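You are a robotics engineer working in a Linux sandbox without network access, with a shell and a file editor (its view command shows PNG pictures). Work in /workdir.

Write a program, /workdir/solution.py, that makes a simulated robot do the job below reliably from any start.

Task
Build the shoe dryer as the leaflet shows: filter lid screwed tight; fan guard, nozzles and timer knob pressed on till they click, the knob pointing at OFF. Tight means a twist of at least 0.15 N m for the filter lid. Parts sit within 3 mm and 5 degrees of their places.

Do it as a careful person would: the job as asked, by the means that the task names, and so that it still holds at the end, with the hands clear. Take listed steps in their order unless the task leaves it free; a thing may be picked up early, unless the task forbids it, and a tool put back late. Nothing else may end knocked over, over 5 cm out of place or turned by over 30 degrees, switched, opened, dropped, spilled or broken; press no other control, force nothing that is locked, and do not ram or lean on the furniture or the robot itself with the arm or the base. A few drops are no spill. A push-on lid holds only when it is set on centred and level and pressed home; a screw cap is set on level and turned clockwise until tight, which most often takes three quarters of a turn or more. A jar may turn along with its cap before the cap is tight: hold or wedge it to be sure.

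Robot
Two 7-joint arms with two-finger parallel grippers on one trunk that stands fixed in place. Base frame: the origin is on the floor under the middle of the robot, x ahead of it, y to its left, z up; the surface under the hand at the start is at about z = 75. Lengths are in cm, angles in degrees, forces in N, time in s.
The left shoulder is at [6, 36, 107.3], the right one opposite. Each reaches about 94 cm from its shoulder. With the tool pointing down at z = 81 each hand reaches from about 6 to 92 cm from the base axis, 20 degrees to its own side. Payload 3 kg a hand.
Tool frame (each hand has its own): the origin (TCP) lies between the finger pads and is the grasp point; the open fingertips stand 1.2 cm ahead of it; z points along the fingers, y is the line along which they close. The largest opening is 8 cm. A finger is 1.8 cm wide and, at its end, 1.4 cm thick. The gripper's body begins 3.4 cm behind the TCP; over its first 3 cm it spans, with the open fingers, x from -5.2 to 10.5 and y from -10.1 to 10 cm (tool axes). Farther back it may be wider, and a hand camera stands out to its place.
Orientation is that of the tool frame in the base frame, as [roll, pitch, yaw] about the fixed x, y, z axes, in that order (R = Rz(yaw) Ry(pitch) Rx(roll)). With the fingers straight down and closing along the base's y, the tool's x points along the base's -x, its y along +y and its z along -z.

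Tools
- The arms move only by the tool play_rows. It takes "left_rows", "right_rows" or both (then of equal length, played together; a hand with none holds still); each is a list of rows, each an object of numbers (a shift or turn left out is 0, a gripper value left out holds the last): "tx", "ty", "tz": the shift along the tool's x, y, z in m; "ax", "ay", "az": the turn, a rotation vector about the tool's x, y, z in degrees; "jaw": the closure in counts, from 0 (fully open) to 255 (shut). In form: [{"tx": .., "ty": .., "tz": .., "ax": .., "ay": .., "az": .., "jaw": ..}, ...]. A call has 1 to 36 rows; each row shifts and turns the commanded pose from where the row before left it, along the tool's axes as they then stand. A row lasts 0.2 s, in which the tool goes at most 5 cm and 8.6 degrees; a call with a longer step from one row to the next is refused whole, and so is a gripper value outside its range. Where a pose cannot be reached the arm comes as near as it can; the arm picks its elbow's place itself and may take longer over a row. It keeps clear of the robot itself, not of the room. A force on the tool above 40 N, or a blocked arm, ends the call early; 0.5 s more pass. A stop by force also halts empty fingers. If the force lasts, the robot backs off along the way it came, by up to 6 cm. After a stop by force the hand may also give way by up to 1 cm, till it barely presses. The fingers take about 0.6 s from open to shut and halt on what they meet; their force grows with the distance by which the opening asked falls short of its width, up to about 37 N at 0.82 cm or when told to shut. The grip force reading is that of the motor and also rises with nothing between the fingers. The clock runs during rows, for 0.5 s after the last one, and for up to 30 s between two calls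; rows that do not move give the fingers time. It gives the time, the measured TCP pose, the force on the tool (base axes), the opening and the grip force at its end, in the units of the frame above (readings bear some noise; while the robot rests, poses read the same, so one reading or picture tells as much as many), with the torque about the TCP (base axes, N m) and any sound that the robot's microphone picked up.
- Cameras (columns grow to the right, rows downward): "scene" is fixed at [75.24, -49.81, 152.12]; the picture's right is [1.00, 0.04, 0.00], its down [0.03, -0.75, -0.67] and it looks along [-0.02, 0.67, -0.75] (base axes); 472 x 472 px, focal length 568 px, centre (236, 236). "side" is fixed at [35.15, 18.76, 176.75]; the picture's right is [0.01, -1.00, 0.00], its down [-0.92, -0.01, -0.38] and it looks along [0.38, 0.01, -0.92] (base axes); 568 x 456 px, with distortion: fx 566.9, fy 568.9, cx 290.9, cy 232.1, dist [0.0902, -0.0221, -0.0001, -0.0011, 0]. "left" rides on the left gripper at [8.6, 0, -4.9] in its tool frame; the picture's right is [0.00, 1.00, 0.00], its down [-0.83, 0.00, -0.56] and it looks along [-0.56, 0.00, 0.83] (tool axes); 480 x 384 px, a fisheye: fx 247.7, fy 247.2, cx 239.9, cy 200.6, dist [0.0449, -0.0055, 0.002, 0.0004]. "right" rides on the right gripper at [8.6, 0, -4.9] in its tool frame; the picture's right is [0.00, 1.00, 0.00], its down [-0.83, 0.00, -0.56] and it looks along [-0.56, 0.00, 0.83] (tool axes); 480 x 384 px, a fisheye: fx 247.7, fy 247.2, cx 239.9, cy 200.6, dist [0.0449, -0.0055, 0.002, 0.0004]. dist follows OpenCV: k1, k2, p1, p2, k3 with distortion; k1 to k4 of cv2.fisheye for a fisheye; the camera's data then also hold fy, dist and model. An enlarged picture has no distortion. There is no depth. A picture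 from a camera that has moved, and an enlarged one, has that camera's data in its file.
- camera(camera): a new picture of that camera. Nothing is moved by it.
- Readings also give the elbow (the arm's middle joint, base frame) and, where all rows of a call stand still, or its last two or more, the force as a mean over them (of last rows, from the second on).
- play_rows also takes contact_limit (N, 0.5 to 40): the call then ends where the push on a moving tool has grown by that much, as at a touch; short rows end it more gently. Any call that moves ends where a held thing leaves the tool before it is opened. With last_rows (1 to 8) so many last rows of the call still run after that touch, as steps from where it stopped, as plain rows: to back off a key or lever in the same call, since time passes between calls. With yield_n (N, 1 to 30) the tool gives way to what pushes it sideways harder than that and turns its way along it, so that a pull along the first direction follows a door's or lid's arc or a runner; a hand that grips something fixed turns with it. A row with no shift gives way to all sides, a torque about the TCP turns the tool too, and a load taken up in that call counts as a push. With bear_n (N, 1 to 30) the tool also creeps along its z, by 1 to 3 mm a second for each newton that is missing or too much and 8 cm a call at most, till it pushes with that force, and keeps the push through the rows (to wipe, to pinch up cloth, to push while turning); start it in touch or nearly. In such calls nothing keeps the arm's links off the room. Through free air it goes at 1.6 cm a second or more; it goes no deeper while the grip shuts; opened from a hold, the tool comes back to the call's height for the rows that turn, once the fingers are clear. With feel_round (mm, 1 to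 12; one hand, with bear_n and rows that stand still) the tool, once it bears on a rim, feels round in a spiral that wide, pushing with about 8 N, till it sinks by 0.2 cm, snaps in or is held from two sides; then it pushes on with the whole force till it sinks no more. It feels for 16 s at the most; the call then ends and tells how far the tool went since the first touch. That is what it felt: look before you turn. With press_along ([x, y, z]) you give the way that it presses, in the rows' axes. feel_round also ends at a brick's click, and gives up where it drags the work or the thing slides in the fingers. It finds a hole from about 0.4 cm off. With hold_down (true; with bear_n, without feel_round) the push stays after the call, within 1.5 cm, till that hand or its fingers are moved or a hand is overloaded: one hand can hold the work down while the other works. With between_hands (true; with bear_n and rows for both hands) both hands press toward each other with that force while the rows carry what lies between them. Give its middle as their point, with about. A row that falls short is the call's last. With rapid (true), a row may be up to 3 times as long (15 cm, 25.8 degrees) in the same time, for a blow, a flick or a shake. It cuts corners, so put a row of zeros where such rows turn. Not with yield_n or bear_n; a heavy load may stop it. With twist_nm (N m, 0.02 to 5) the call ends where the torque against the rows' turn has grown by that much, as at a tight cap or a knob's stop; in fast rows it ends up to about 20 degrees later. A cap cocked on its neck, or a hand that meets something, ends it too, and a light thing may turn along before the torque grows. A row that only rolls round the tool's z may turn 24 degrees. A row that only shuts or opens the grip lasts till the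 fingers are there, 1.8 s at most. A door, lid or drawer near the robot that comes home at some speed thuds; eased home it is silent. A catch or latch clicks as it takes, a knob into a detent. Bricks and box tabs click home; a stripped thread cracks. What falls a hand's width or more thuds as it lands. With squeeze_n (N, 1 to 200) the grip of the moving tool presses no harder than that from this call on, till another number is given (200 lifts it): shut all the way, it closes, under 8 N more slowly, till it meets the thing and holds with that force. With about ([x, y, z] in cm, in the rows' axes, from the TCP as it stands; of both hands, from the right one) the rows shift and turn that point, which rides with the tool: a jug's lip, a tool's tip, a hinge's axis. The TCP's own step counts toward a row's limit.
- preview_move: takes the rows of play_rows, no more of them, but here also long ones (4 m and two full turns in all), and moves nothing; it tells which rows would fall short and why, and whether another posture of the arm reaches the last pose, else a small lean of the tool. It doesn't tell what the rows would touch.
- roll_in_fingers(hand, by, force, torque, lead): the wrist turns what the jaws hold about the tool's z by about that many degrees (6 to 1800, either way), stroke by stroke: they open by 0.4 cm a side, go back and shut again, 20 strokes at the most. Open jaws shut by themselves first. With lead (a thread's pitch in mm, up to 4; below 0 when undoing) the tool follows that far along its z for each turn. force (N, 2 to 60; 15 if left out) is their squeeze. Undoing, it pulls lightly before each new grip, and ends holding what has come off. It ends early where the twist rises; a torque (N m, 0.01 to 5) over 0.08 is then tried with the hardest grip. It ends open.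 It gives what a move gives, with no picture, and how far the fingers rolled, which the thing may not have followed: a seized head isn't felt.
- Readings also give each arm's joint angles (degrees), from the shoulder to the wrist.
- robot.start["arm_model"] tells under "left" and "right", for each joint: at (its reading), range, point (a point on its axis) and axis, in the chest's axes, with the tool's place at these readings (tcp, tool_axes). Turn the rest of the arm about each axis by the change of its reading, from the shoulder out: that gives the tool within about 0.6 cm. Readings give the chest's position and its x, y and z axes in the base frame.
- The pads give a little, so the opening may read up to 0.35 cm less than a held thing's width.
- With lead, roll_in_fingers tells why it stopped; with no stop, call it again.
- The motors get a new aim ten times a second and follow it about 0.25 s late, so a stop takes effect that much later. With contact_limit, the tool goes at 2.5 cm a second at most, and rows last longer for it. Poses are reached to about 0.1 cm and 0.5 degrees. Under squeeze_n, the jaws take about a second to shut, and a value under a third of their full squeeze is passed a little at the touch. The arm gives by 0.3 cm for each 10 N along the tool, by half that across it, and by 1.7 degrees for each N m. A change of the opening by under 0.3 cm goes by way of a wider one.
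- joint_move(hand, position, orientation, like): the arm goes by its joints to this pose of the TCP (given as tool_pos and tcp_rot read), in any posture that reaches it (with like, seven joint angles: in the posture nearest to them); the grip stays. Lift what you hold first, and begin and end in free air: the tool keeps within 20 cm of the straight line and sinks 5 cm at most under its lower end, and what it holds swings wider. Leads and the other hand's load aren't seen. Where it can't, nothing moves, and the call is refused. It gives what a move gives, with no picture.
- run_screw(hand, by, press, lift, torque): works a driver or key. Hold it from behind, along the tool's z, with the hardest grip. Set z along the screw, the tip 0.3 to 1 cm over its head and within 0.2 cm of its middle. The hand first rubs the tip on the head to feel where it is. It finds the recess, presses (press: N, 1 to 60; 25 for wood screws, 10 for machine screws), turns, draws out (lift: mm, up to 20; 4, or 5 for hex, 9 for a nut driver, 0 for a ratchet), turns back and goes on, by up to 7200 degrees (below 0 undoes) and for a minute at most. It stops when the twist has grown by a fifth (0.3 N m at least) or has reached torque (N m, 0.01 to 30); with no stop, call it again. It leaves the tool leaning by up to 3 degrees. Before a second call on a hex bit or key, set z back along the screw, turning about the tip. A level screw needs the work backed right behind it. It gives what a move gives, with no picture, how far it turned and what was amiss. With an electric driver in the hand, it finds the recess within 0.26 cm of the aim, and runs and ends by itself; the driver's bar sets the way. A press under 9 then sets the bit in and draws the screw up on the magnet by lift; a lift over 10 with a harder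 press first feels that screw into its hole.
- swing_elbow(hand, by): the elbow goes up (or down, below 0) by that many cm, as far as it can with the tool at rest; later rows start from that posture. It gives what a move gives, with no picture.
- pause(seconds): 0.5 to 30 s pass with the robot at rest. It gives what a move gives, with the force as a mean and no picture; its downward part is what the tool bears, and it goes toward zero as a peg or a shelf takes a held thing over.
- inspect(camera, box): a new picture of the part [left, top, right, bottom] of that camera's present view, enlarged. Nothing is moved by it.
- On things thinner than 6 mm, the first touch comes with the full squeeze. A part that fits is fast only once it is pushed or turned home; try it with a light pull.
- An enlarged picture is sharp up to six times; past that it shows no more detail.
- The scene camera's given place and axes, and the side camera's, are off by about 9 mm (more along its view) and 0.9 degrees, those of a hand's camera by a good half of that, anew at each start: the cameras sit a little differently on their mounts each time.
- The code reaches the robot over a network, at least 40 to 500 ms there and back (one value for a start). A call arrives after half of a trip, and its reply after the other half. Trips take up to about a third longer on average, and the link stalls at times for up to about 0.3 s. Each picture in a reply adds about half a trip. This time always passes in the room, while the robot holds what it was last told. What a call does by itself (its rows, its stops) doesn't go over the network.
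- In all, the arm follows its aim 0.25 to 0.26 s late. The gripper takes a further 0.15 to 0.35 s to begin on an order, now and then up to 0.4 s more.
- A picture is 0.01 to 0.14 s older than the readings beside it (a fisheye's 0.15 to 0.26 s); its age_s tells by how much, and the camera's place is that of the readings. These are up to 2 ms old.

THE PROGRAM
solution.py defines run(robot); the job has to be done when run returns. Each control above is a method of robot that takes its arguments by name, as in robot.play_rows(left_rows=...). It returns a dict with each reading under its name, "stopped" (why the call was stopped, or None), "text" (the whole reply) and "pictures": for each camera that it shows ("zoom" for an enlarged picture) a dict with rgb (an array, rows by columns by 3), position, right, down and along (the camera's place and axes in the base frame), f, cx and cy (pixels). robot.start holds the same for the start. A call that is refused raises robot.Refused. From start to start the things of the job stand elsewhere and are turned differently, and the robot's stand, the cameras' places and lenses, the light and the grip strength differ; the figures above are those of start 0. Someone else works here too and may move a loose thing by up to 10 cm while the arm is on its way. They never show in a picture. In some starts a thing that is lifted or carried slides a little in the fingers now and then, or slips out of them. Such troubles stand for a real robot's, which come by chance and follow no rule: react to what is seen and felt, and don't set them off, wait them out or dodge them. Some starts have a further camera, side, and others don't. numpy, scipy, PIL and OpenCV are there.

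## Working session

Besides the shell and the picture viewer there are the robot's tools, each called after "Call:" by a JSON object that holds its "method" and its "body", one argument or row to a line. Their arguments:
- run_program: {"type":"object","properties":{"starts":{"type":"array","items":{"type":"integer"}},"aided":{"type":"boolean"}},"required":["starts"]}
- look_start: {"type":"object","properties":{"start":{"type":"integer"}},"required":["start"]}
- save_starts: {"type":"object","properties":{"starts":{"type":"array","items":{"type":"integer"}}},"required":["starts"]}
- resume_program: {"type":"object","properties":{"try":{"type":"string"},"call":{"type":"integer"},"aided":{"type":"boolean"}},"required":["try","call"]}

Start 0 reads:
clock: 0.0
left_tool_pos: [51.45, 16.35, 107.2]
left_tcp_rot: [180.0, 0.0, 180.0]
left_contact_force: [-0.6, 0.3, 0.3]
left_torque: [0.03, 0.01, -0.02]
left_opening: 7.98
left_gripper_force: 0.1
left_joint angles: [17.9, -8.9, 5.2, 128.6, 0.9, 60.3, 22.6]
left_elbow: [8.68, 34.3, 139.82]
right_tool_pos: [56.53, -20.06, 105.84]
right_tcp_rot: [180.0, 0.0, -180.0]
right_contact_force: [-0.2, 0.1, 0.6]
right_torque: [0.0, -0.01, -0.01]
right_opening: 7.99
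right_gripper_force: 0.1
right_joint angles: [11.1, -2.2, 6.4, 123.1, 0.3, 59.1, 17.3]
right_elbow: [12.51, -33.71, 139.21]
chest position: [0.0, -0.01, 107.29]
chest axes: [[1.0, -0.0002, 0.0], [0.0002, 1.0, 0.0], [0.0, 0.0, 1.0]]
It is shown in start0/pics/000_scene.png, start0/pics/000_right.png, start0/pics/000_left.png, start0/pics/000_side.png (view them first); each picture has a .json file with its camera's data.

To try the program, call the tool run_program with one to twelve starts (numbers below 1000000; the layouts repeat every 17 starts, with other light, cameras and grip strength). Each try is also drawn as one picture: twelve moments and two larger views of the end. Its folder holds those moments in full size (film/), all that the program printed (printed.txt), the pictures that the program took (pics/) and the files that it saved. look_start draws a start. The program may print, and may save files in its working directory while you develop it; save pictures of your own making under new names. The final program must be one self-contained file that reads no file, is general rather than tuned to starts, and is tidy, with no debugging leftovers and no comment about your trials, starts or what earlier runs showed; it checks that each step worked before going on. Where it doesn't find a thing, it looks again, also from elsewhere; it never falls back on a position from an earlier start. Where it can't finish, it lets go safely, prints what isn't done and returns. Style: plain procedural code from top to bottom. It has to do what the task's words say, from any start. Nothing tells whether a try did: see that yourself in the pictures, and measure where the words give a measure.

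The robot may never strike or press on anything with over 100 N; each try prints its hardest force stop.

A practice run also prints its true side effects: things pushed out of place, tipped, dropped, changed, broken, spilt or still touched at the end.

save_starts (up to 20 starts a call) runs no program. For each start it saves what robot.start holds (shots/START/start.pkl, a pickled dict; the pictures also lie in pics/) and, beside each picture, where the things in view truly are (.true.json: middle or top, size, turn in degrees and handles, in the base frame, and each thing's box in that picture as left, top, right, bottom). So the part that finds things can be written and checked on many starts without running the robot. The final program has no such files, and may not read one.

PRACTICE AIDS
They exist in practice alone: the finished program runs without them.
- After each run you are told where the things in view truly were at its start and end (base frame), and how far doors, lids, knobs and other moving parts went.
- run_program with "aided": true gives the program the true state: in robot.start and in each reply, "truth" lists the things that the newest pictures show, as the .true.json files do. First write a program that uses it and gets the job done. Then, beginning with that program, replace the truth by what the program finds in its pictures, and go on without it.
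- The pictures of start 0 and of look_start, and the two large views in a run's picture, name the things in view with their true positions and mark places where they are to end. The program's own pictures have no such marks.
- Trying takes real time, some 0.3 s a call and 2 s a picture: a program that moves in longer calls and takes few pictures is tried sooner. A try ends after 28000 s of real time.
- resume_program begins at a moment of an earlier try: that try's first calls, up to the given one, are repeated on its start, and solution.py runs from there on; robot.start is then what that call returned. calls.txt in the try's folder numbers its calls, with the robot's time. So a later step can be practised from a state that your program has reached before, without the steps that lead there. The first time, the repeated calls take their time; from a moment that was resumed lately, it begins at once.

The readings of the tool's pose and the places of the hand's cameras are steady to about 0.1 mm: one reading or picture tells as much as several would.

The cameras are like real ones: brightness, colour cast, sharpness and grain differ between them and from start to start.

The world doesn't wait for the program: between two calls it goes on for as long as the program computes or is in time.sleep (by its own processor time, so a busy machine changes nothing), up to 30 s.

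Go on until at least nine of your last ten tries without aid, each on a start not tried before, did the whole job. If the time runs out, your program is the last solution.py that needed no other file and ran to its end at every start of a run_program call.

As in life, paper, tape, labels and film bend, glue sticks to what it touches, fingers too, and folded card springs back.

```bash
cd /workdir; ls -laR . | head -50; cat start0/pics/*.json; nproc; free -g; python3 -c "import cv2, scipy, numpy; print(cv2.__version__, scipy.__version__, numpy.__version__)"
```

```text
.:
total 16
drwxr-xr-x  4 agent agent 4096 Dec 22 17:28 .
drwxr-xr-x 22 root  root  4096 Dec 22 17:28 ..
drwxr-xr-x  2 agent agent 4096 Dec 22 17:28 pics
drwxr-xr-x  3 agent agent 4096 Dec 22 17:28 start0

./pics:
total 8
drwxr-xr-x 2 agent agent 4096 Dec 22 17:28 .
drwxr-xr-x 4 agent agent 4096 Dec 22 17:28 ..

./start0:
total 12
drwxr-xr-x 3 agent agent 4096 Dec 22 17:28 .
drwxr-xr-x 4 agent agent 4096 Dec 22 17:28 ..
drwxr-xr-x 2 agent agent 4096 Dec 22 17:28 pics

./start0/pics:
total 1180
drwxr-xr-x 2 agent agent   4096 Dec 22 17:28 .
drwxr-xr-x 3 agent agent   4096 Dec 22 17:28 ..
-rw-r--r-- 1 agent agent    267 Jan  1  1970 000_left.json
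-rw-r--r-- 1 agent agent 246319 Jan  1  1970 000_left.png
-rw-r--r-- 1 agent agent    270 Jan  1  1970 000_right.json
-rw-r--r-- 1 agent agent 254550 Jan  1  1970 000_right.png
-rw-r--r-- 1 agent agent    195 Jan  1  1970 000_scene.json
-rw-r--r-- 1 agent agent 328878 Jan  1  1970 000_scene.png
-rw-r--r-- 1 agent agent    275 Jan  1  1970 000_side.json
-rw-r--r-- 1 agent agent 340708 Jan  1  1970 000_side.png
{"position": [42.87, 16.38, 112.13], "right": [0.0005, 1.0, 0.0012], "down": [0.8266, -0.0011, 0.5628], "along": [0.5628, 0.0007, -0.8266], "f": 247.7, "cx": 239.9, "cy": 200.6, "fy": 247.2, "dist": [0.0449, -0.0055, 0.002, 0.0004], "model": "fisheye", "age_s": 0.18}{"position": [47.95, -20.06, 110.74], "right": [-0.0001, 1.0, 0.0009], "down": [0.8266, -0.0004, 0.5628], "along": [0.5628, 0.0008, -0.8266], "f": 247.7, "cx": 239.9, "cy": 200.6, "fy": 247.2, "dist": [0.0449, -0.0055, 0.002, 0.0004], "model": "fisheye", "age_s": 0.238}{"position": [75.24, -49.81, 152.12], "right": [0.9993, 0.0367, 0.0], "down": [0.0274, -0.7453, -0.6662], "along": [-0.0245, 0.6658, -0.7458], "f": 568.2, "cx": 236.0, "cy": 236.0, "age_s": 0.02}{"position": [35.15, 18.76, 176.75], "right": [0.014, -0.9999, 0.0], "down": [-0.9233, -0.0129, -0.3838], "along": [0.3838, 0.0054, -0.9234], "f": 566.9, "cx": 290.9, "cy": 232.1, "fy": 568.9, "dist": [0.0902, -0.0221, -0.0001, -0.0011, 0], "model": "radial", "age_s": 0.026}2
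               total        used        free      shared  buff/cache   available
Mem:               3           0           3           0           0           3
Swap:              0           0           0
4.12.0 1.16.1 2.3.5
```

View /workdir/start0/pics/000_scene.png

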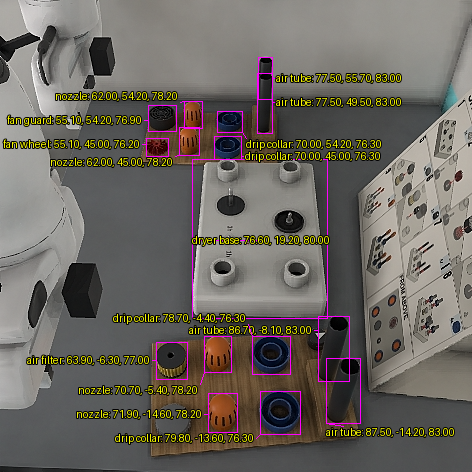

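View /workdir/start0/pics/000_side.png

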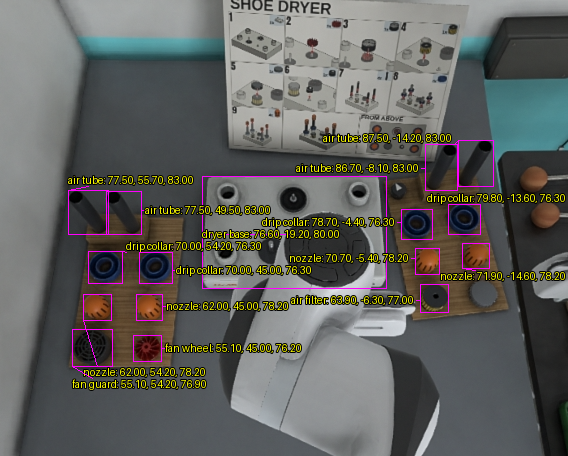

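View /workdir/start0/pics/000_left.png

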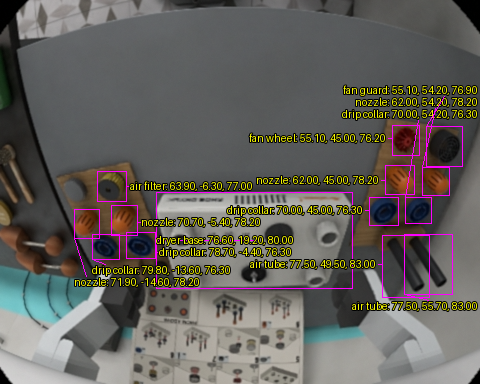

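View /workdir/start0/pics/000_right.png

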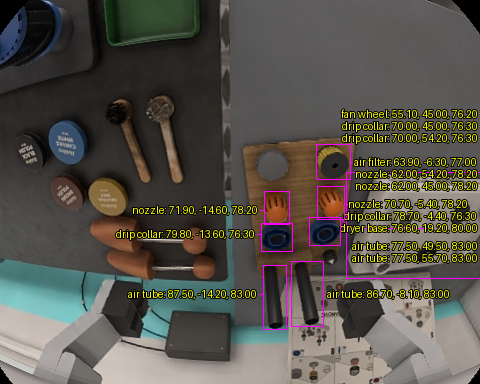

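Call:
{"method": "save_starts", "body": {
  "starts": [0,1,2,3,4,5,6,7,8,9,10,11,12,13,14,15,16]
}}

```text
shots/0: start.pkl, pics/000_scene.true.json, pics/000_right.true.json, pics/000_left.true.json, pics/000_side.true.json
shots/1: start.pkl, pics/000_scene.true.json, pics/000_right.true.json, pics/000_left.true.json, pics/000_side.true.json
shots/2: start.pkl, pics/000_scene.true.json, pics/000_right.true.json, pics/000_left.true.json, pics/000_side.true.json
shots/3: start.pkl, pics/000_scene.true.json, pics/000_right.true.json, pics/000_left.true.json, pics/000_side.true.json
shots/4: start.pkl, pics/000_scene.true.json, pics/000_right.true.json, pics/000_left.true.json, pics/000_side.true.json
shots/5: start.pkl, pics/000_scene.true.json, pics/000_right.true.json, pics/000_left.true.json, pics/000_side.true.json
shots/6: start.pkl, pics/000_scene.true.json, pics/000_right.true.json, pics/000_left.true.json, pics/000_side.true.json
shots/7: start.pkl, pics/000_scene.true.json, pics/000_right.true.json, pics/000_left.true.json, pics/000_side.true.json
shots/8: start.pkl, pics/000_scene.true.json, pics/000_right.true.json, pics/000_left.true.json, pics/000_side.true.json
shots/9: start.pkl, pics/000_scene.true.json, pics/000_right.true.json, pics/000_left.true.json, pics/000_side.true.json
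shots/10: start.pkl, pics/000_scene.true.json, pics/000_right.true.json, pics/000_left.true.json, pics/000_side.true.json
shots/11: start.pkl, pics/000_scene.true.json, pics/000_right.true.json, pics/000_left.true.json, pics/000_side.true.json
shots/12: start.pkl, pics/000_scene.true.json, pics/000_right.true.json, pics/000_left.true.json, pics/000_side.true.json
shots/13: start.pkl, pics/000_scene.true.json, pics/000_right.true.json, pics/000_left.true.json, pics/000_side.true.json
shots/14: start.pkl, pics/000_scene.true.json, pics/000_right.true.json, pics/000_left.true.json, pics/000_side.true.json
shots/15: start.pkl, pics/000_scene.true.json, pics/000_right.true.json, pics/000_left.true.json, pics/000_side.true.json
shots/16: start.pkl, pics/000_scene.true.json, pics/000_right.true.json, pics/000_left.true.json, pics/000_side.true.json
```

```bash
cd /workdir; cat > solution.py <<'EOF'
import numpy as np, cv2, pickle
def run(robot):
    s = robot.start
    print({k: v for k, v in s.items() if k not in ('pictures',)})
    print([m for m in dir(robot) if not m.startswith('_')])
    for box in ([220,0,470,170],[222,5,345,65],[340,5,463,70],[222,55,345,110],[340,60,463,120],[222,100,345,160],[340,105,463,165]):
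        r = robot.inspect(camera='side', box=box)
        print(r['text'])
        print({k: (v if k!='rgb' else v.shape) for k, v in r['pictures']['zoom'].items()})
EOF
```

```text
(no output)
```

Call:
{"method": "run_program", "body": {
  "starts": [0],
  "aided": true
}}

```text
start 0: the program ran to its end; ended at 4 s after 7 calls; force stops 0; side effects: none; picture: runs/002_start0/film.png
truly, at the start (base frame, cm): dryer base middle [76.6, 19.2, 80.0], turned -89.0 degrees; air tube middle [77.5, 49.5, 83.0], turned -90.0 degrees; drip collar middle [70.0, 54.2, 76.3], turned -90.0 degrees; air tube middle [86.7, -8.1, 83.0], turned -83.0 degrees; drip collar middle [78.7, -4.4, 76.3], turned -83.0 degrees; air tube middle [77.5, 55.7, 83.0], turned -90.0 degrees; drip collar middle [70.0, 45.0, 76.3], turned -90.0 degrees; air tube middle [87.5, -14.2, 83.0], turned -83.0 degrees; drip collar middle [79.8, -13.6, 76.3], turned -83.0 degrees; fan wheel middle [55.1, 45.0, 76.2], turned -90.0 degrees; air filter middle [63.9, -6.3, 77.0], turned -83.0 degrees; nozzle middle [62.0, 54.2, 78.2], turned -90.0 degrees; nozzle middle [70.7, -5.4, 78.2], turned -83.0 degrees; nozzle middle [62.0, 45.0, 78.2], turned -90.0 degrees; nozzle middle [71.9, -14.6, 78.2], turned -83.0 degrees; fan guard middle [55.1, 54.2, 76.9], turned -90.0 degrees
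truly, at the end (base frame, cm): dryer base middle [76.6, 19.2, 80.0], turned -89.0 degrees; air tube middle [77.5, 49.5, 83.0], turned -90.0 degrees; drip collar middle [70.0, 54.2, 76.3], turned -90.0 degrees; air tube middle [86.7, -8.1, 83.0], turned -83.0 degrees; drip collar middle [78.7, -4.4, 76.3], turned -83.0 degrees; air tube middle [77.5, 55.7, 83.0], turned -90.0 degrees; drip collar middle [70.0, 45.0, 76.3], turned -90.0 degrees; air tube middle [87.5, -14.2, 83.0], turned -83.0 degrees; drip collar middle [79.8, -13.6, 76.3], turned -83.0 degrees; fan wheel middle [55.1, 45.0, 76.2], turned -90.0 degrees; air filter middle [63.9, -6.3, 77.0], turned -83.0 degrees; nozzle middle [62.0, 54.2, 78.2], turned -90.0 degrees; nozzle middle [70.7, -5.4, 78.2], turned -83.0 degrees; nozzle middle [62.0, 45.0, 78.2], turned -90.0 degrees; nozzle middle [71.9, -14.6, 78.2], turned -83.0 degrees; fan guard middle [55.1, 54.2, 76.9], turned -90.0 degrees
 8.54]], 'axis': [[0.0, 0.0, 1.0], [-0.1923, 0.9813, 0.0], [-0.0381, -0.0075, 0.9992], [-0.2998, 0.954, -0.0043], [0.819, 0.2551, -0.5139], [-0.2974, 0.9548, -0.0001], [0.0, 0.0, -1.0]], 'slides': [False, False, False, False, False, False, False], 'tcp': [56.55, -20.05, -1.46], 'tool_axes': [[-1.0, 0.0001, 0.0], [0.0001, 1.0, 0.0], [0.0, 0.0, -1.0]]}}}
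['Refused', 'start']
2.29 times; it has an f, cx and cy of its own
{'position': array([ 35.15,  18.76, 176.75]), 'right': array([ 0.014 , -0.9999,  0.    ]), 'down': array([-0.9233, -0.0129, -0.3838]), 'along': array([ 0.3838,  0.0054, -0.9234]), 'f': 1296.7, 'cx': 161.6, 'cy': 524.2, 'age_s': 0.03, 'rgb': (453, 568, 3)}
4.66 times; it has an f, cx and cy of its own
{'position': array([ 35.15,  18.76, 176.75]), 'right': array([ 0.014 , -0.9999,  0.    ]), 'down': array([-0.9233, -0.0129, -0.3838]), 'along': array([ 0.3838,  0.0054, -0.9234]), 'f': 2640.6, 'cx': 317.6, 'cy': 1067.5, 'age_s': 0.045, 'rgb': (453, 568, 3)}
4.68 times; it has an f, cx and cy of its own
{'position': array([ 35.15,  18.76, 176.75]), 'right': array([ 0.014 , -0.9999,  0.    ]), 'down': array([-0.9233, -0.0129, -0.3838]), 'along': array([ 0.3838,  0.0054, -0.9234]), 'f': 2652.9, 'cx': -227.1, 'cy': 1072.5, 'age_s': 0.028, 'rgb': (453, 568, 3)}
4.64 times; it has an f, cx and cy of its own
{'position': array([ 35.15,  18.76, 176.75]), 'right': array([ 0.014 , -0.9999,  0.    ]), 'down': array([-0.9233, -0.0129, -0.3838]), 'along': array([ 0.3838,  0.0054, -0.9234]), 'f': 2630.2, 'cx': 317.8, 'cy': 912.9, 'age_s': 0.033, 'rgb': (453, 568, 3)}
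4.67 times; it has an f, cx and cy of its own
{'position': array([ 35.15,  18.76, 176.75]), 'right': array([ 0.014 , -0.9999,  0.    ]), 'down': array([-0.9233, -0.0129, -0.3838]), 'along': array([ 0.3838,  0.0054, -0.9234]), 'f': 2647.7, 'cx': -227.8, 'cy': 881.7, 'age_s': 0.035, 'rgb': (453, 568, 3)}
4.63 times; it has an f, cx and cy of its own
{'position': array([ 35.15,  18.76, 176.75]), 'right': array([ 0.014 , -0.9999,  0.    ]), 'down': array([-0.9233, -0.0129, -0.3838]), 'along': array([ 0.3838,  0.0054, -0.9234]), 'f': 2625.0, 'cx': 317.9, 'cy': 695.6, 'age_s': 0.04, 'rgb': (453, 568, 3)}
4.66 times; it has an f, cx and cy of its own
{'position': array([ 35.15,  18.76, 176.75]), 'right': array([ 0.014 , -0.9999,  0.    ]), 'down': array([-0.9233, -0.0129, -0.3838]), 'along': array([ 0.3838,  0.0054, -0.9234]), 'f': 2644.2, 'cx': -228.2, 'cy': 675.0, 'age_s': 0.046, 'rgb': (453, 568, 3)}
```

```bash
cd /workdir; ls -R runs/002_start0; cat runs/002_start0/printed.txt | head -c 6000; echo; cat shots/0/pics/000_side.true.json
```

```text
runs/002_start0:
calls.txt
film
film.png
pics
printed.txt
solution.py

runs/002_start0/film:
00_0s.png
01_0s.png
02_0s.png
03_0s.png
04_0s.png
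05_0s.png
06_4s.png
07_4s.png
08_4s.png
09_4s.png
10_4s.png
11_4s.png

runs/002_start0/pics:
000_left.json
000_left.png
000_right.json
000_right.png
000_scene.json
000_scene.png
000_side.json
000_side.png
001_zoom.json
001_zoom.png
002_zoom.json
002_zoom.png
003_zoom.json
003_zoom.png
004_zoom.json
004_zoom.png
005_zoom.json
005_zoom.png
006_zoom.json
006_zoom.png
007_zoom.json
007_zoom.png
{'stopped': None, 'text': 'clock: 0.0\nleft_tool_pos: [51.45, 16.35, 107.2]\nleft_tcp_rot: [180.0, 0.0, 180.0]\nleft_contact_force: [-0.6, 0.3, 0.3]\nleft_torque: [0.03, 0.01, -0.02]\nleft_opening: 7.98\nleft_gripper_force: 0.1\nleft_joint angles: [17.9, -8.9, 5.2, 128.6, 0.9, 60.3, 22.6]\nleft_elbow: [8.68, 34.3, 139.82]\nright_tool_pos: [56.53, -20.06, 105.84]\nright_tcp_rot: [180.0, 0.0, -180.0]\nright_contact_force: [-0.2, 0.1, 0.6]\nright_torque: [0.0, -0.01, -0.01]\nright_opening: 7.99\nright_gripper_force: 0.1\nright_joint angles: [11.1, -2.2, 6.4, 123.1, 0.3, 59.1, 17.3]\nright_elbow: [12.51, -33.71, 139.21]\nchest position: [0.0, -0.01, 107.29]\nchest axes: [[1.0, -0.0002, 0.0], [0.0002, 1.0, 0.0], [0.0, 0.0, 1.0]]', 'clock': 0.0, 'left_tool_pos': [51.45, 16.35, 107.2], 'left_tcp_rot': [180.0, 0.0, 180.0], 'left_contact_force': [-0.6, 0.3, 0.3], 'left_torque': [0.03, 0.01, -0.02], 'left_opening': 7.98, 'left_gripper_force': 0.1, 'left_joint angles': [17.9, -8.9, 5.2, 128.6, 0.9, 60.3, 22.6], 'left_elbow': [8.68, 34.3, 139.82], 'right_tool_pos': [56.53, -20.06, 105.84], 'right_tcp_rot': [180.0, 0.0, -180.0], 'right_contact_force': [-0.2, 0.1, 0.6], 'right_torque': [0.0, -0.01, -0.01], 'right_opening': 7.99, 'right_gripper_force': 0.1, 'right_joint angles': [11.1, -2.2, 6.4, 123.1, 0.3, 59.1, 17.3], 'right_elbow': [12.51, -33.71, 139.21], 'chest position': [0.0, -0.01, 107.29],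 'chest axes': [[1.0, -0.0002, 0.0], [0.0002, 1.0, 0.0], [0.0, 0.0, 1.0]], 'truth': [{'name': 'dryer base', 'centre': [76.6, 19.2, 80.0], 'size': [33.0, 21.0, 10.0], 'yaw': -89.0, 'tilt': 0, 'foot_top_z': [75.0, 85.0]}, {'name': 'air tube', 'centre': [77.5, 49.5, 83.0], 'size': [2.6, 2.6, 15.0], 'yaw': -90.0, 'tilt': 0, 'foot_top_z': [75.5, 90.5]}, {'name': 'drip collar', 'centre': [70.0, 54.2, 76.3], 'size': [5.6, 5.3, 1.7], 'yaw': -90.0, 'tilt': 0, 'foot_top_z': [75.5, 77.2]}, {'name': 'air tube', 'centre': [86.7, -8.1, 83.0], 'size': [2.6, 2.6, 15.0], 'yaw': -83.0, 'tilt': 0, 'foot_top_z': [75.5, 90.5]}, {'name': 'drip collar', 'centre': [78.7, -4.4, 76.3], 'size': [5.6, 5.3, 1.7], 'yaw': -83.0, 'tilt': 0, 'foot_top_z': [75.5, 77.2]}, {'name': 'air tube', 'centre': [77.5, 55.7, 83.0], 'size': [2.6, 2.6, 15.0], 'yaw': -90.0, 'tilt': 0, 'foot_top_z': [75.5, 90.5]}, {'name': 'drip collar', 'centre': [70.0, 45.0, 76.3], 'size': [5.6, 5.3, 1.7], 'yaw': -90.0, 'tilt': 0, 'foot_top_z': [75.5, 77.2]}, {'name': 'air tube', 'centre': [87.5, -14.2, 83.0], 'size': [2.6, 2.6, 15.0], 'yaw': -83.0, 'tilt': 0, 'foot_top_z': [75.5, 90.5]}, {'name': 'drip collar', 'centre': [79.8, -13.6, 76.3], 'size': [5.6, 5.3, 1.7], 'yaw': -83.0, 'tilt': 0, 'foot_top_z': [75.5, 77.2]}, {'name': 'fan wheel', 'centre': [55.1, 45.0, 76.2], 'size': [4.4, 4.2, 1.4], 'yaw': -90.0, 'tilt': 0, 'foot_top_z': [75.5, 76.9]}, {'name': 'air filter', 'centre': [63.9, -6.3, 77.0], 'size': [4.4, 4.2, 3.0], 'yaw': -83.0, 'tilt': 0, 'foot_top_z': [75.5, 78.5]}, {'name': 'nozzle', 'centre': [62.0, 54.2, 78.2], 'size': [3.9, 3.9, 5.4], 'yaw': -90.0, 'tilt': 0, 'foot_top_z': [75.5, 80.9]}, {'name': 'nozzle', 'centre': [70.7, -5.4, 78.2], 'size': [3.9, 3.9, 5.4], 'yaw': -83.0, 'tilt': 0, 'foot_top_z': [75.5, 80.9]}, {'name':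 'nozzle', 'centre': [62.0, 45.0, 78.2], 'size': [3.9, 3.9, 5.4], 'yaw': -90.0, 'tilt': 0, 'foot_top_z': [75.5, 80.9]}, {'name': 'nozzle', 'centre': [71.9, -14.6, 78.2], 'size': [3.9, 3.9, 5.4], 'yaw': -83.0, 'tilt': 0, 'foot_top_z': [75.5, 80.9]}, {'name': 'fan guard', 'centre': [55.1, 54.2, 76.9], 'size': [5.8, 5.7, 2.8], 'yaw': -90.0, 'tilt': 0, 'foot_top_z': [75.5, 78.3]}], 'arm_model': {'left': {'at': [17.93, -8.89, 5.24, 128.61, 0.93, 60.26, 22.62], 'range': [[-164.0, 164.0], [-99.0, 99.0], [-164.0, 164.0], [6.0, 174.0], [-164.0, 164.0], [-33.0, 179.0], [-209.0, 119.0]], 'point': [[6.0, 36.0, 0.0], [6.0, 36.0, 0.0], [1.35, 37.5, 31.22], [8.84, 34.29, 32.49], [43.34, 19.75, 20.6], [43.34, 19.75, 20.6], [51.46, 16.37, 9.89]], 'axis': [[0.0, 0.0, -1.0], [0.3079, 0.9514, 0.0], [0.1471, -0.0476, -0.988], [0.3924, 0.9197, 0.0141], [-0.8012, 0.3343, 0.4963], [0.3851, 0.9229, 0.0001], [0.0002, -0.0002, 1.0]], 'slides': [False, False, False, False, False, False, False], 'tcp': [51.45, 16.37, -0.11], 'tool_axes': [[-1.0, 0.0005, 0.0002], [0.0005, 1.0, 0.0002], [-0.0002, 0.0002, -1.0]]}, 'right': {'at': [11.09, -2.23, 6.37, 123.14, 0.28, 59.07, 17.31], 'range': [[-164.0, 164.0], [-99.0, 99.0], [-164.0, 164.0], [6.0, 174.0], [-164.0, 164.0], [-33.0, 179.0], [-209.0, 119.0]], 'point': [[6.0, -36.0, 0.0], [6.0, -36.0, 0.0], [4.8, -36.24, 31.58], [12.66, -33.76, 31.89], [48.15, -22.67, 19.24], [48.15, -22.67, 19.24], [56.55, -20.05, 8.54]], 'axis': [[0.0, 0.0, 1.0], [-0.1923, 0.9813, 0.0], [-0.0381, -0.0075, 0.9992], [-0.2998, 0.954, -0.0043], [0.819, 0.2551, -0.5139], [-0.2974, 0.9548, -0.0001], [0.0, 0.0, -1.0]], 'slides': [False, False, False, False, False, False, False], 'tcp': [56.55, -20.05, -1.46], 'tool_axes': [[-1.0, 0.0001, 0.0], [0.0001, 1.0, 0.0], [0.0, 0.0, -1.0]]}}}
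['Refused', 'start']
2.29 times; it has an f, cx and cy of its own
{'position': array([ 35.15,  18.76, 176.75]), 'right': array([ 0.014 , -0.9999,  0.    ]), 'down': array([-0.9233, -0.0129, -0.3838]), 'along': array([ 0.3838,  0.0054, -0.9234]), 'f': 1296.7, 'cx': 161.6, 'cy': 524.2, 'age_s': 0.03, 'rgb': (453, 568, 3)}
4.66 times; it has an f, cx and cy of its own
{'position': array([ 35.15,  18.76, 176.75]), 'right': array([ 0.014 , -0.9999,  0.    ]), 'down': array([-0.9233, -0.0129, -0.3838]), 'along': array([ 0.3838,  0.0054, -0.9234]), 'f': 2640.6, 'cx': 317.6, 'cy': 1067.5, 'age_s': 0.045, 'rgb': (453, 568, 3)}
4.68 times; it has an f, cx and cy of its own
{'position': array([ 35.15,  18.76, 176.75]), 'right': array([ 0.014 , -0.9999,  0.    ]), 'down': array([-0.9233, -0.0129, -0.3838]), 'along': array([ 0.3838,  0.0054, -0.9234]), 'f': 2652.9, 'cx': -227.1, 'cy': 1072.5, 'age_s': 0.028, 'rgb': (453, 568, 3)}
4.64 times; it has an f, cx and cy of its own
{'positi
{"time_s": 0.0, "things": [{"name": "dryer base", "centre": [76.6, 19.2, 80.0], "size": [33.0, 21.0, 10.0], "yaw": -89.0, "tilt": 0, "foot_top_z": [75.0, 85.0], "box": [202, 176, 386, 288]}, {"name": "air tube", "centre": [77.5, 49.5, 83.0], "size": [2.6, 2.6, 15.0], "yaw": -90.0, "tilt": 0, "foot_top_z": [75.5, 90.5], "box": [106, 191, 141, 234]}, {"name": "drip collar", "centre": [70.0, 54.2, 76.3], "size": [5.6, 5.3, 1.7], "yaw": -90.0, "tilt": 0, "foot_top_z": [75.5, 77.2], "box": [88, 251, 122, 283]}, {"name": "air tube", "centre": [86.7, -8.1, 83.0], "size": [2.6, 2.6, 15.0], "yaw": -83.0, "tilt": 0, "foot_top_z": [75.5, 90.5], "box": [425, 144, 457, 190]}, {"name": "drip collar", "centre": [78.7, -4.4, 76.3], "size": [5.6, 5.3, 1.7], "yaw": -83.0, "tilt": 0, "foot_top_z": [75.5, 77.2], "box": [401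, 209, 432, 239]}, {"name": "air tube", "centre": [77.5, 55.7, 83.0], "size": [2.6, 2.6, 15.0], "yaw": -90.0, "tilt": 0, "foot_top_z": [75.5, 90.5], "box": [68, 190, 108, 234]}, {"name": "drip collar", "centre": [70.0, 45.0, 76.3], "size": [5.6, 5.3, 1.7], "yaw": -90.0, "tilt": 0, "foot_top_z": [75.5, 77.2], "box": [139, 252, 172, 283]}, {"name": "air tube", "centre": [87.5, -14.2, 83.0], "size": [2.6, 2.6, 15.0], "yaw": -83.0, "tilt": 0, "foot_top_z": [75.5, 90.5], "box": [458, 140, 493, 186]}, {"name": "drip collar", "centre": [79.8, -13.6, 76.3], "size": [5.6, 5.3, 1.7], "yaw": -83.0, "tilt": 0, "foot_top_z": [75.5, 77.2], "box": [448, 204, 480, 234]}, {"name": "fan wheel", "centre": [55.1, 45.0, 76.2], "size": [4.4, 4.2, 1.4], "yaw": -90.0, "tilt": 0, "foot_top_z": [75.5, 76.9], "box": [133, 335, 161, 361]}, {"name": "air filter", "centre": [63.9, -6.3, 77.0], "size": [4.4, 4.2, 3.0], "yaw": -83.0, "tilt": 0, "foot_top_z": [75.5, 78.5], "box": [420, 284, 448, 312]}, {"name": "nozzle", "centre": [62.0, 54.2, 78.2], "size": [3.9, 3.9, 5.4], "yaw": -90.0, "tilt": 0, "foot_top_z": [75.5, 80.9], "box": [83, 294, 111, 320]}, {"name": "nozzle", "centre": [70.7, -5.4, 78.2], "size": [3.9, 3.9, 5.4], "yaw": -83.0, "tilt": 0, "foot_top_z": [75.5, 80.9], "box": [415, 248, 439, 274]}, {"name": "nozzle", "centre": [62.0, 45.0, 78.2], "size": [3.9, 3.9, 5.4], "yaw": -90.0, "tilt": 0, "foot_top_z": [75.5, 80.9], "box": [136, 294, 162, 320]}, {"name": "nozzle", "centre": [71.9, -14.6, 78.2], "size": [3.9, 3.9, 5.4], "yaw": -83.0, "tilt": 0, "foot_top_z": [75.5, 80.9], "box": [462, 243, 489, 268]}, {"name": "fan guard", "centre": [55.1, 54.2, 76.9], "size": [5.8, 5.7, 2.8], "yaw": -90.0, "tilt": 0, "foot_top_z": [75.5, 78.3], "box": [72, 329, 112, 366]}]}
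```

View /workdir/runs/002_start0/film.png

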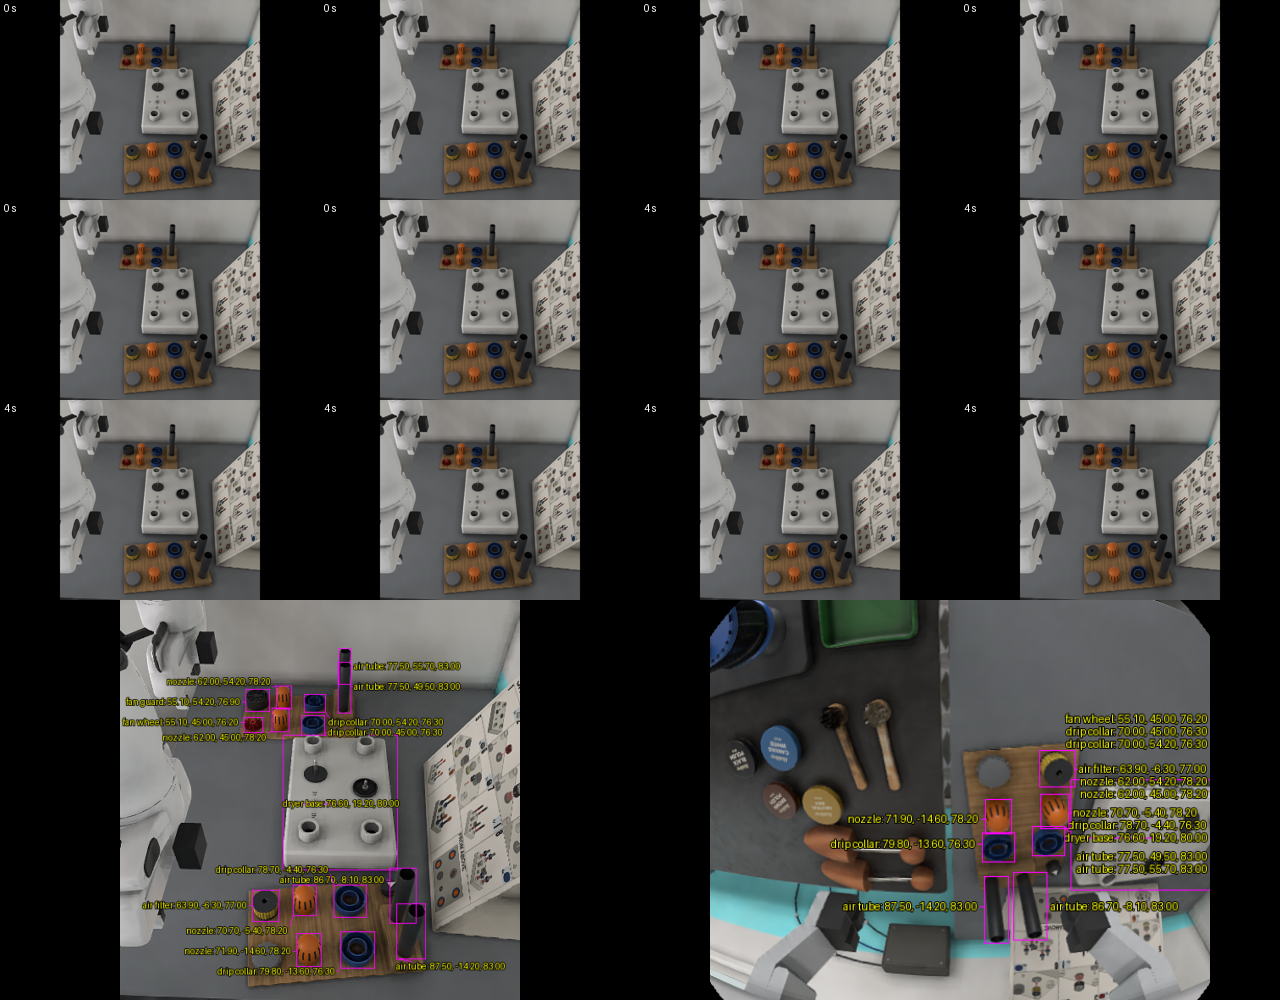

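```bash
cd /workdir; mkdir -p tmp; cat > mont.py <<'EOF'
import sys, cv2, numpy as np
def montage(ims, cols, scale=1.0, labels=None):
    ims=[cv2.resize(i,None,fx=scale,fy=scale,interpolation=cv2.INTER_CUBIC if scale>1 else cv2.INTER_AREA) if scale!=1 else i for i in ims]
    h=max(i.shape[0] for i in ims); w=max(i.shape[1] for i in ims)
    rows=(len(ims)+cols-1)//cols
    M=np.zeros((rows*h,cols*w,3),np.uint8)
    for k,i in enumerate(ims):
        r,c=divmod(k,cols); M[r*h:r*h+i.shape[0],c*w:c*w+i.shape[1]]=i
        if labels: cv2.putText(M,labels[k],(c*w+3,r*h+14),0,0.45,(0,255,255),1)
    return M
if __name__=='__main__':
    out,cols,scale=sys.argv[1],int(sys.argv[2]),float(sys.argv[3])
    fs=sys.argv[4:]
    cv2.imwrite(out,montage([cv2.imread(f) for f in fs],cols,scale,[f[-32:] for f in fs]))
EOF
python3 mont.py tmp/a.png 2 1.2 runs/002_start0/pics/00{2,3,6,7}_zoom.png; python3 mont.py tmp/b.png 2 1.2 runs/002_start0/pics/00{1,4,5}_zoom.png
```

```text
(no output)
```

View /workdir/tmp/a.png

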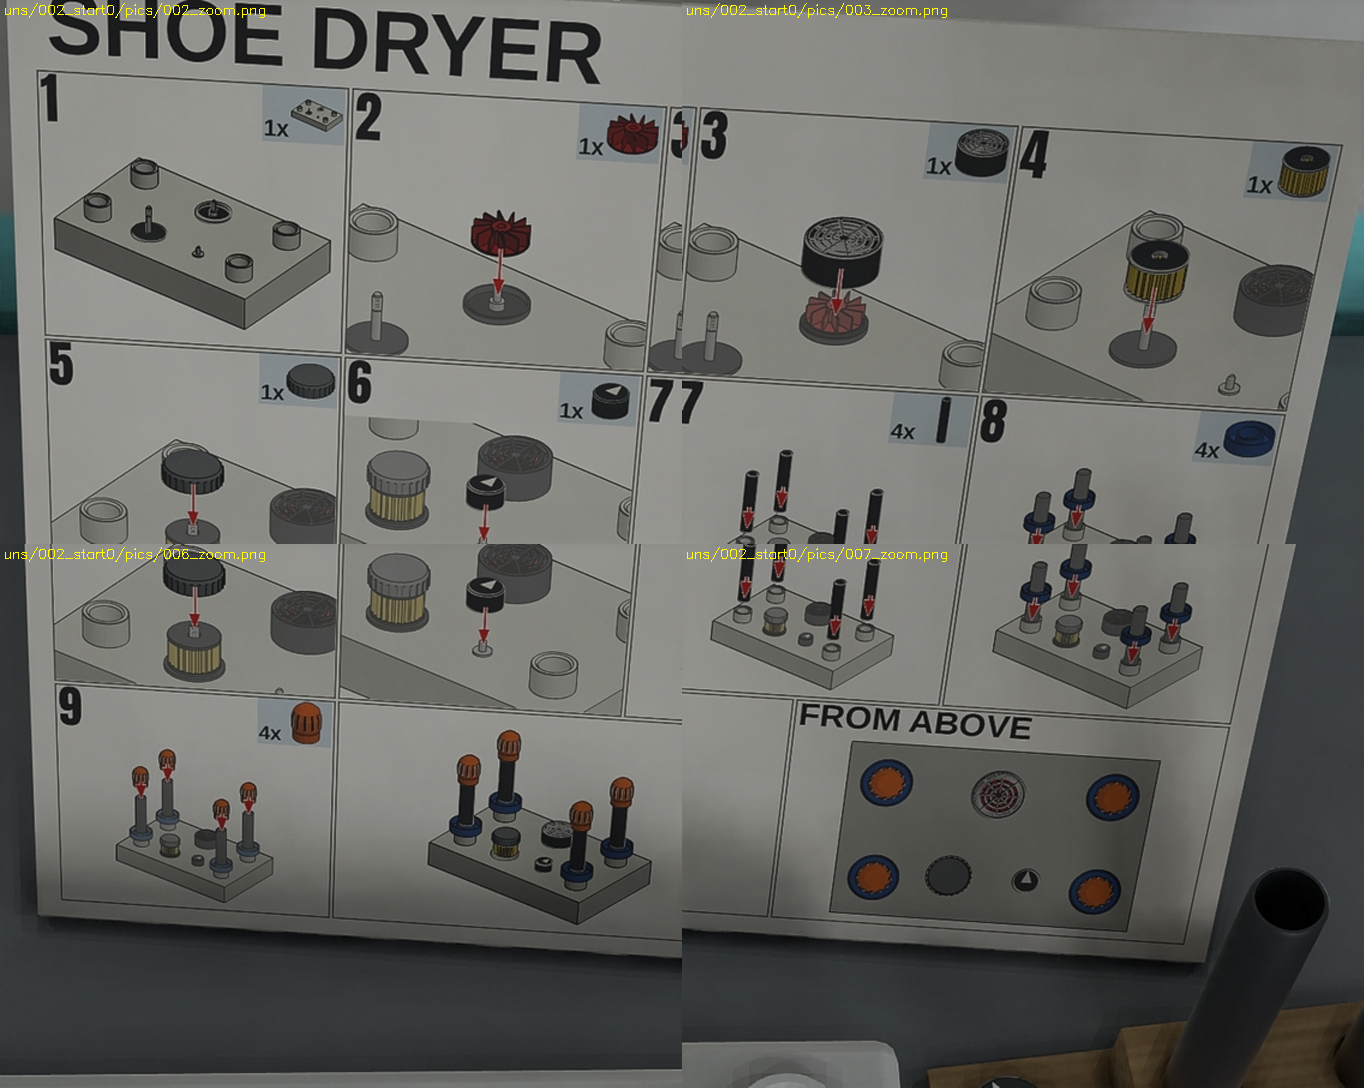

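```bash
cd /workdir; python3 mont.py tmp/a.png 4 0.8 $(for i in 1 2 3 4 5 6 7 8 9 10 11 12 13 14 15 16; do echo shots/$i/pics/000_scene.png; done)
cat > tmp/lay.py <<'EOF'
import json,pickle,glob
import numpy as np
for s in range(17):
    st=pickle.load(open(f'shots/{s}/start.pkl','rb'))
    T={}
    for f in glob.glob(f'shots/{s}/pics/*.true.json'):
        for t in json.load(open(f))['things']:
            T[(t['name'],tuple(t['centre']))]=t
    print(s, st['left_tool_pos'], st['right_tool_pos'], st['chest position'], list(st['pictures']), st['pictures']['scene']['position'])
    for k,t in sorted(T.items()):
        if t['name'] in ('dryer base','fan wheel','air filter','fan guard') or t['name'] not in ('air tube','drip collar','nozzle'):
            print('    ',t['name'],t['centre'],t['size'],t['yaw'])
    print('    tubes',[t['centre'][:2] for k,t in sorted(T.items()) if t['name']=='air tube'])
EOF
python3 tmp/lay.py
```

```text
0 [51.45, 16.35, 107.2] [56.53, -20.06, 105.84] [0.0, -0.01, 107.29] ['scene', 'right', 'left', 'side'] [ 75.24 -49.81 152.12]
     air filter [63.9, -6.3, 77.0] [4.4, 4.2, 3.0] -83.0
     dryer base [76.6, 19.2, 80.0] [33.0, 21.0, 10.0] -89.0
     fan guard [55.1, 54.2, 76.9] [5.8, 5.7, 2.8] -90.0
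     fan wheel [55.1, 45.0, 76.2] [4.4, 4.2, 1.4] -90.0
    tubes [[77.5, 49.5], [77.5, 55.7], [86.7, -8.1], [87.5, -14.2]]
1 [55.24, 29.35, 109.93] [47.89, -21.71, 109.33] [-0.01, 0.01, 107.29] ['scene', 'right', 'left', 'side'] [ 56.22 -54.16 149.71]
     air filter [63.8, -3.3, 77.0] [4.4, 4.2, 3.0] -94.0
     dryer base [74.8, 20.0, 80.0] [33.0, 21.0, 10.0] -93.0
     fan guard [60.5, 55.9, 76.9] [5.8, 5.7, 2.8] -95.0
     fan wheel [59.7, 46.8, 76.2] [4.4, 4.2, 1.4] -95.0
    tubes [[82.4, 49.6], [82.9, 55.8], [85.4, -15.6], [85.8, -9.5]]
2 [45.44, 27.39, 104.77] [66.74, -14.14, 109.23] [0.01, 0.0, 107.3] ['scene', 'right', 'left', 'side'] [ 95.97 -53.68 182.22]
     air filter [62.0, 0.6, 77.0] [4.4, 4.2, 3.0] -86.0
     dryer base [72.2, 27.1, 80.0] [33.0, 21.0, 10.0] -97.0
     fan guard [59.1, 59.9, 76.9] [5.8, 5.7, 2.8] -85.0
     fan wheel [59.9, 50.8, 76.2] [4.4, 4.2, 1.4] -85.0
    tubes [[81.3, 63.4], [81.8, 57.2], [84.7, -2.3], [85.1, -8.5]]
3 [60.97, 24.17, 111.44] [59.91, -23.87, 104.73] [-0.0, -0.01, 107.3] ['scene', 'right', 'left', 'side'] [ 93.38 -28.4  166.67]
     air filter [56.5, -4.9, 77.0] [4.4, 4.2, 3.0] -83.0
     dryer base [70.0, 21.7, 80.0] [33.0, 21.0, 10.0] -88.0
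     fan guard [60.2, 57.5, 76.9] [5.8, 5.7, 2.8] -92.0
     fan wheel [59.8, 48.3, 76.2] [4.4, 4.2, 1.4] -92.0
    tubes [[79.3, -6.8], [80.0, -13.0], [82.4, 52.1], [82.6, 58.3]]
4 [59.43, 28.98, 105.59] [49.99, -17.83, 111.56] [-0.01, 0.0, 107.3] ['scene', 'right', 'left', 'side'] [ 92.28 -25.3  166.4 ]
     air filter [60.1, 2.2, 77.0] [4.4, 4.2, 3.0] -89.0
     dryer base [74.4, 25.7, 80.0] [33.0, 21.0, 10.0] -90.0
     fan guard [61.2, 62.3, 76.9] [5.8, 5.7, 2.8] -90.0
     fan wheel [61.2, 53.1, 76.2] [4.4, 4.2, 1.4] -90.0
    tubes [[82.5, -2.2], [82.6, -8.4], [83.6, 57.8], [83.6, 64.0]]
5 [57.76, 32.73, 104.99] [65.96, -22.61, 101.41] [-0.0, -0.01, 107.32] ['scene', 'right', 'left', 'side'] [ 98.45 -31.95 160.07]
     air filter [55.2, -3.9, 77.0] [4.4, 4.2, 3.0] -88.0
     dryer base [77.6, 23.7, 80.0] [33.0, 21.0, 10.0] -89.0
     fan guard [62.8, 57.1, 76.9] [5.8, 5.7, 2.8] -92.0
     fan wheel [62.6, 47.9, 76.2] [4.4, 4.2, 1.4] -92.0
    tubes [[77.8, -7.6], [78.0, -13.7], [85.1, 51.9], [85.3, 58.1]]
6 [47.76, 23.98, 103.21] [60.33, -31.6, 103.53] [0.0, -0.01, 107.28] ['scene', 'right', 'left', 'side'] [106.81 -89.84 159.47]
     air filter [63.7, -4.3, 77.0] [4.4, 4.2, 3.0] -95.0
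     dryer base [74.1, 20.4, 80.0] [33.0, 21.0, 10.0] -103.0
     fan guard [61.2, 54.2, 76.9] [5.8, 5.7, 2.8] -87.0
     fan wheel [61.8, 45.0, 76.2] [4.4, 4.2, 1.4] -87.0
    tubes [[83.5, 57.1], [83.9, 50.9], [85.0, -17.1], [85.6, -10.9]]
7 [50.5, 23.15, 104.84] [49.07, -23.8, 105.35] [0.0, -0.0, 107.29] ['scene', 'right', 'left', 'side'] [ 62.65 -41.2  162.41]
     air filter [57.6, -4.9, 77.0] [4.4, 4.2, 3.0] -88.0
     dryer base [71.8, 21.8, 80.0] [33.0, 21.0, 10.0] -86.0
     fan guard [60.6, 56.0, 76.9] [5.8, 5.7, 2.8] -92.0
     fan wheel [60.3, 46.8, 76.2] [4.4, 4.2, 1.4] -92.0
    tubes [[80.1, -8.6], [80.4, -14.8], [82.9, 50.6], [83.1, 56.8]]
8 [55.23, 25.57, 103.14] [62.79, -25.72, 108.09] [0.0, 0.0, 107.29] ['scene', 'right', 'left', 'side'] [106.82 -49.14 144.7 ]
     air filter [64.7, -6.4, 77.0] [4.4, 4.2, 3.0] -89.0
     dryer base [77.5, 21.4, 80.0] [33.0, 21.0, 10.0] -90.0
     fan guard [61.4, 53.0, 76.9] [5.8, 5.7, 2.8] -89.0
     fan wheel [61.6, 43.8, 76.2] [4.4, 4.2, 1.4] -89.0
    tubes [[83.8, 54.8], [83.9, 48.6], [87.2, -10.5], [87.3, -16.7]]
9 [55.11, 18.69, 106.57] [47.63, -20.75, 108.05] [-0.0, -0.02, 107.29] ['scene', 'right', 'left', 'side'] [ 83.68 -74.35 175.95]
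     air filter [59.3, -3.4, 77.0] [4.4, 4.2, 3.0] -95.0
     dryer base [74.7, 22.5, 80.0] [33.0, 21.0, 10.0] -86.0
     fan guard [65.2, 56.2, 76.9] [5.8, 5.7, 2.8] -88.0
     fan wheel [65.5, 47.0, 76.2] [4.4, 4.2, 1.4] -88.0
    tubes [[80.6, -16.2], [81.2, -10.1], [87.5, 58.4], [87.7, 52.2]]
10 [51.48, 27.16, 105.63] [51.07, -15.36, 109.22] [-0.0, -0.01, 107.28] ['scene', 'right', 'left', 'side'] [ 62.18 -37.55 157.87]
     air filter [64.2, 2.0, 77.0] [4.4, 4.2, 3.0] -90.0
     dryer base [64.8, 24.7, 80.0] [33.0, 21.0, 10.0] -90.0
     fan guard [59.4, 61.4, 76.9] [5.8, 5.7, 2.8] -97.0
     fan wheel [58.2, 52.3, 76.2] [4.4, 4.2, 1.4] -97.0
    tubes [[81.0, 54.0], [81.8, 60.1], [86.6, -2.4], [86.7, -8.6]]
11 [63.86, 22.01, 111.83] [48.97, -17.28, 106.13] [0.0, 0.0, 107.31] ['scene', 'right', 'left', 'side'] [ 45.11 -33.62 160.26]
     air filter [60.8, -4.8, 77.0] [4.4, 4.2, 3.0] -90.0
     dryer base [78.8, 22.6, 80.0] [33.0, 21.0, 10.0] -92.0
     fan guard [64.7, 57.3, 76.9] [5.8, 5.7, 2.8] -93.0
     fan wheel [64.3, 48.1, 76.2] [4.4, 4.2, 1.4] -93.0
    tubes [[83.2, -15.7], [83.2, -9.5], [86.9, 51.7], [87.1, 57.9]]
12 [64.12, 24.43, 101.71] [49.76, -16.46, 107.92] [0.0, -0.01, 107.3] ['scene', 'right', 'left', 'side'] [ 87.15 -27.94 165.03]
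     air filter [60.1, -5.7, 77.0] [4.4, 4.2, 3.0] -92.0
     dryer base [77.1, 21.7, 80.0] [33.0, 21.0, 10.0] -97.0
     fan guard [66.1, 57.5, 76.9] [5.8, 5.7, 2.8] -95.0
     fan wheel [65.4, 48.4, 76.2] [4.4, 4.2, 1.4] -95.0
    tubes [[82.0, -17.5], [82.3, -11.3], [88.1, 51.0], [88.6, 57.2]]
13 [55.49, 32.72, 110.62] [53.76, -24.9, 102.04] [-0.01, -0.01, 107.3] ['scene', 'right', 'left', 'side'] [ 72.49 -44.04 160.66]
     air filter [57.7, -2.9, 77.0] [4.4, 4.2, 3.0] -85.0
     dryer base [69.9, 23.1, 80.0] [33.0, 21.0, 10.0] -93.0
     fan guard [58.1, 57.9, 76.9] [5.8, 5.7, 2.8] -92.0
     fan wheel [57.7, 48.8, 76.2] [4.4, 4.2, 1.4] -92.0
    tubes [[80.3, 52.4], [80.4, -5.4], [80.5, 58.6], [81.0, -11.6]]
14 [48.91, 23.43, 111.45] [60.72, -24.65, 107.29] [0.02, 0.0, 107.31] ['scene', 'right', 'left', 'side'] [101.4  -44.39 150.29]
     air filter [61.6, -4.7, 77.0] [4.4, 4.2, 3.0] -93.0
     dryer base [76.3, 21.5, 80.0] [33.0, 21.0, 10.0] -101.0
     fan guard [61.0, 55.1, 76.9] [5.8, 5.7, 2.8] -91.0
     fan wheel [60.8, 45.9, 76.2] [4.4, 4.2, 1.4] -91.0
    tubes [[83.3, 50.1], [83.5, -16.5], [83.5, 56.3], [83.8, -10.3]]
15 [57.8, 27.74, 104.39] [62.12, -26.43, 104.05] [-0.0, -0.0, 107.28] ['scene', 'right', 'left', 'side'] [ 90.68 -51.34 197.67]
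     air filter [59.3, -3.9, 77.0] [4.4, 4.2, 3.0] -86.0
     dryer base [74.3, 22.1, 80.0] [33.0, 21.0, 10.0] -79.0
     fan guard [62.9, 56.8, 76.9] [5.8, 5.7, 2.8] -87.0
     fan wheel [63.3, 47.6, 76.2] [4.4, 4.2, 1.4] -87.0
    tubes [[82.0, -7.1], [82.4, -13.2], [85.2, 59.4], [85.4, 53.2]]
16 [57.06, 31.7, 104.54] [50.87, -24.57, 107.24] [-0.0, -0.01, 107.3] ['scene', 'right', 'left', 'side'] [ 80.7  -62.01 191.07]
     air filter [57.2, -3.7, 77.0] [4.4, 4.2, 3.0] -95.0
     dryer base [70.0, 22.4, 80.0] [33.0, 21.0, 10.0] -96.0
     fan guard [62.5, 57.8, 76.9] [5.8, 5.7, 2.8] -94.0
     fan wheel [61.8, 48.6, 76.2] [4.4, 4.2, 1.4] -94.0
    tubes [[78.5, -16.5], [79.1, -10.3], [84.5, 51.7], [84.9, 57.9]]
```

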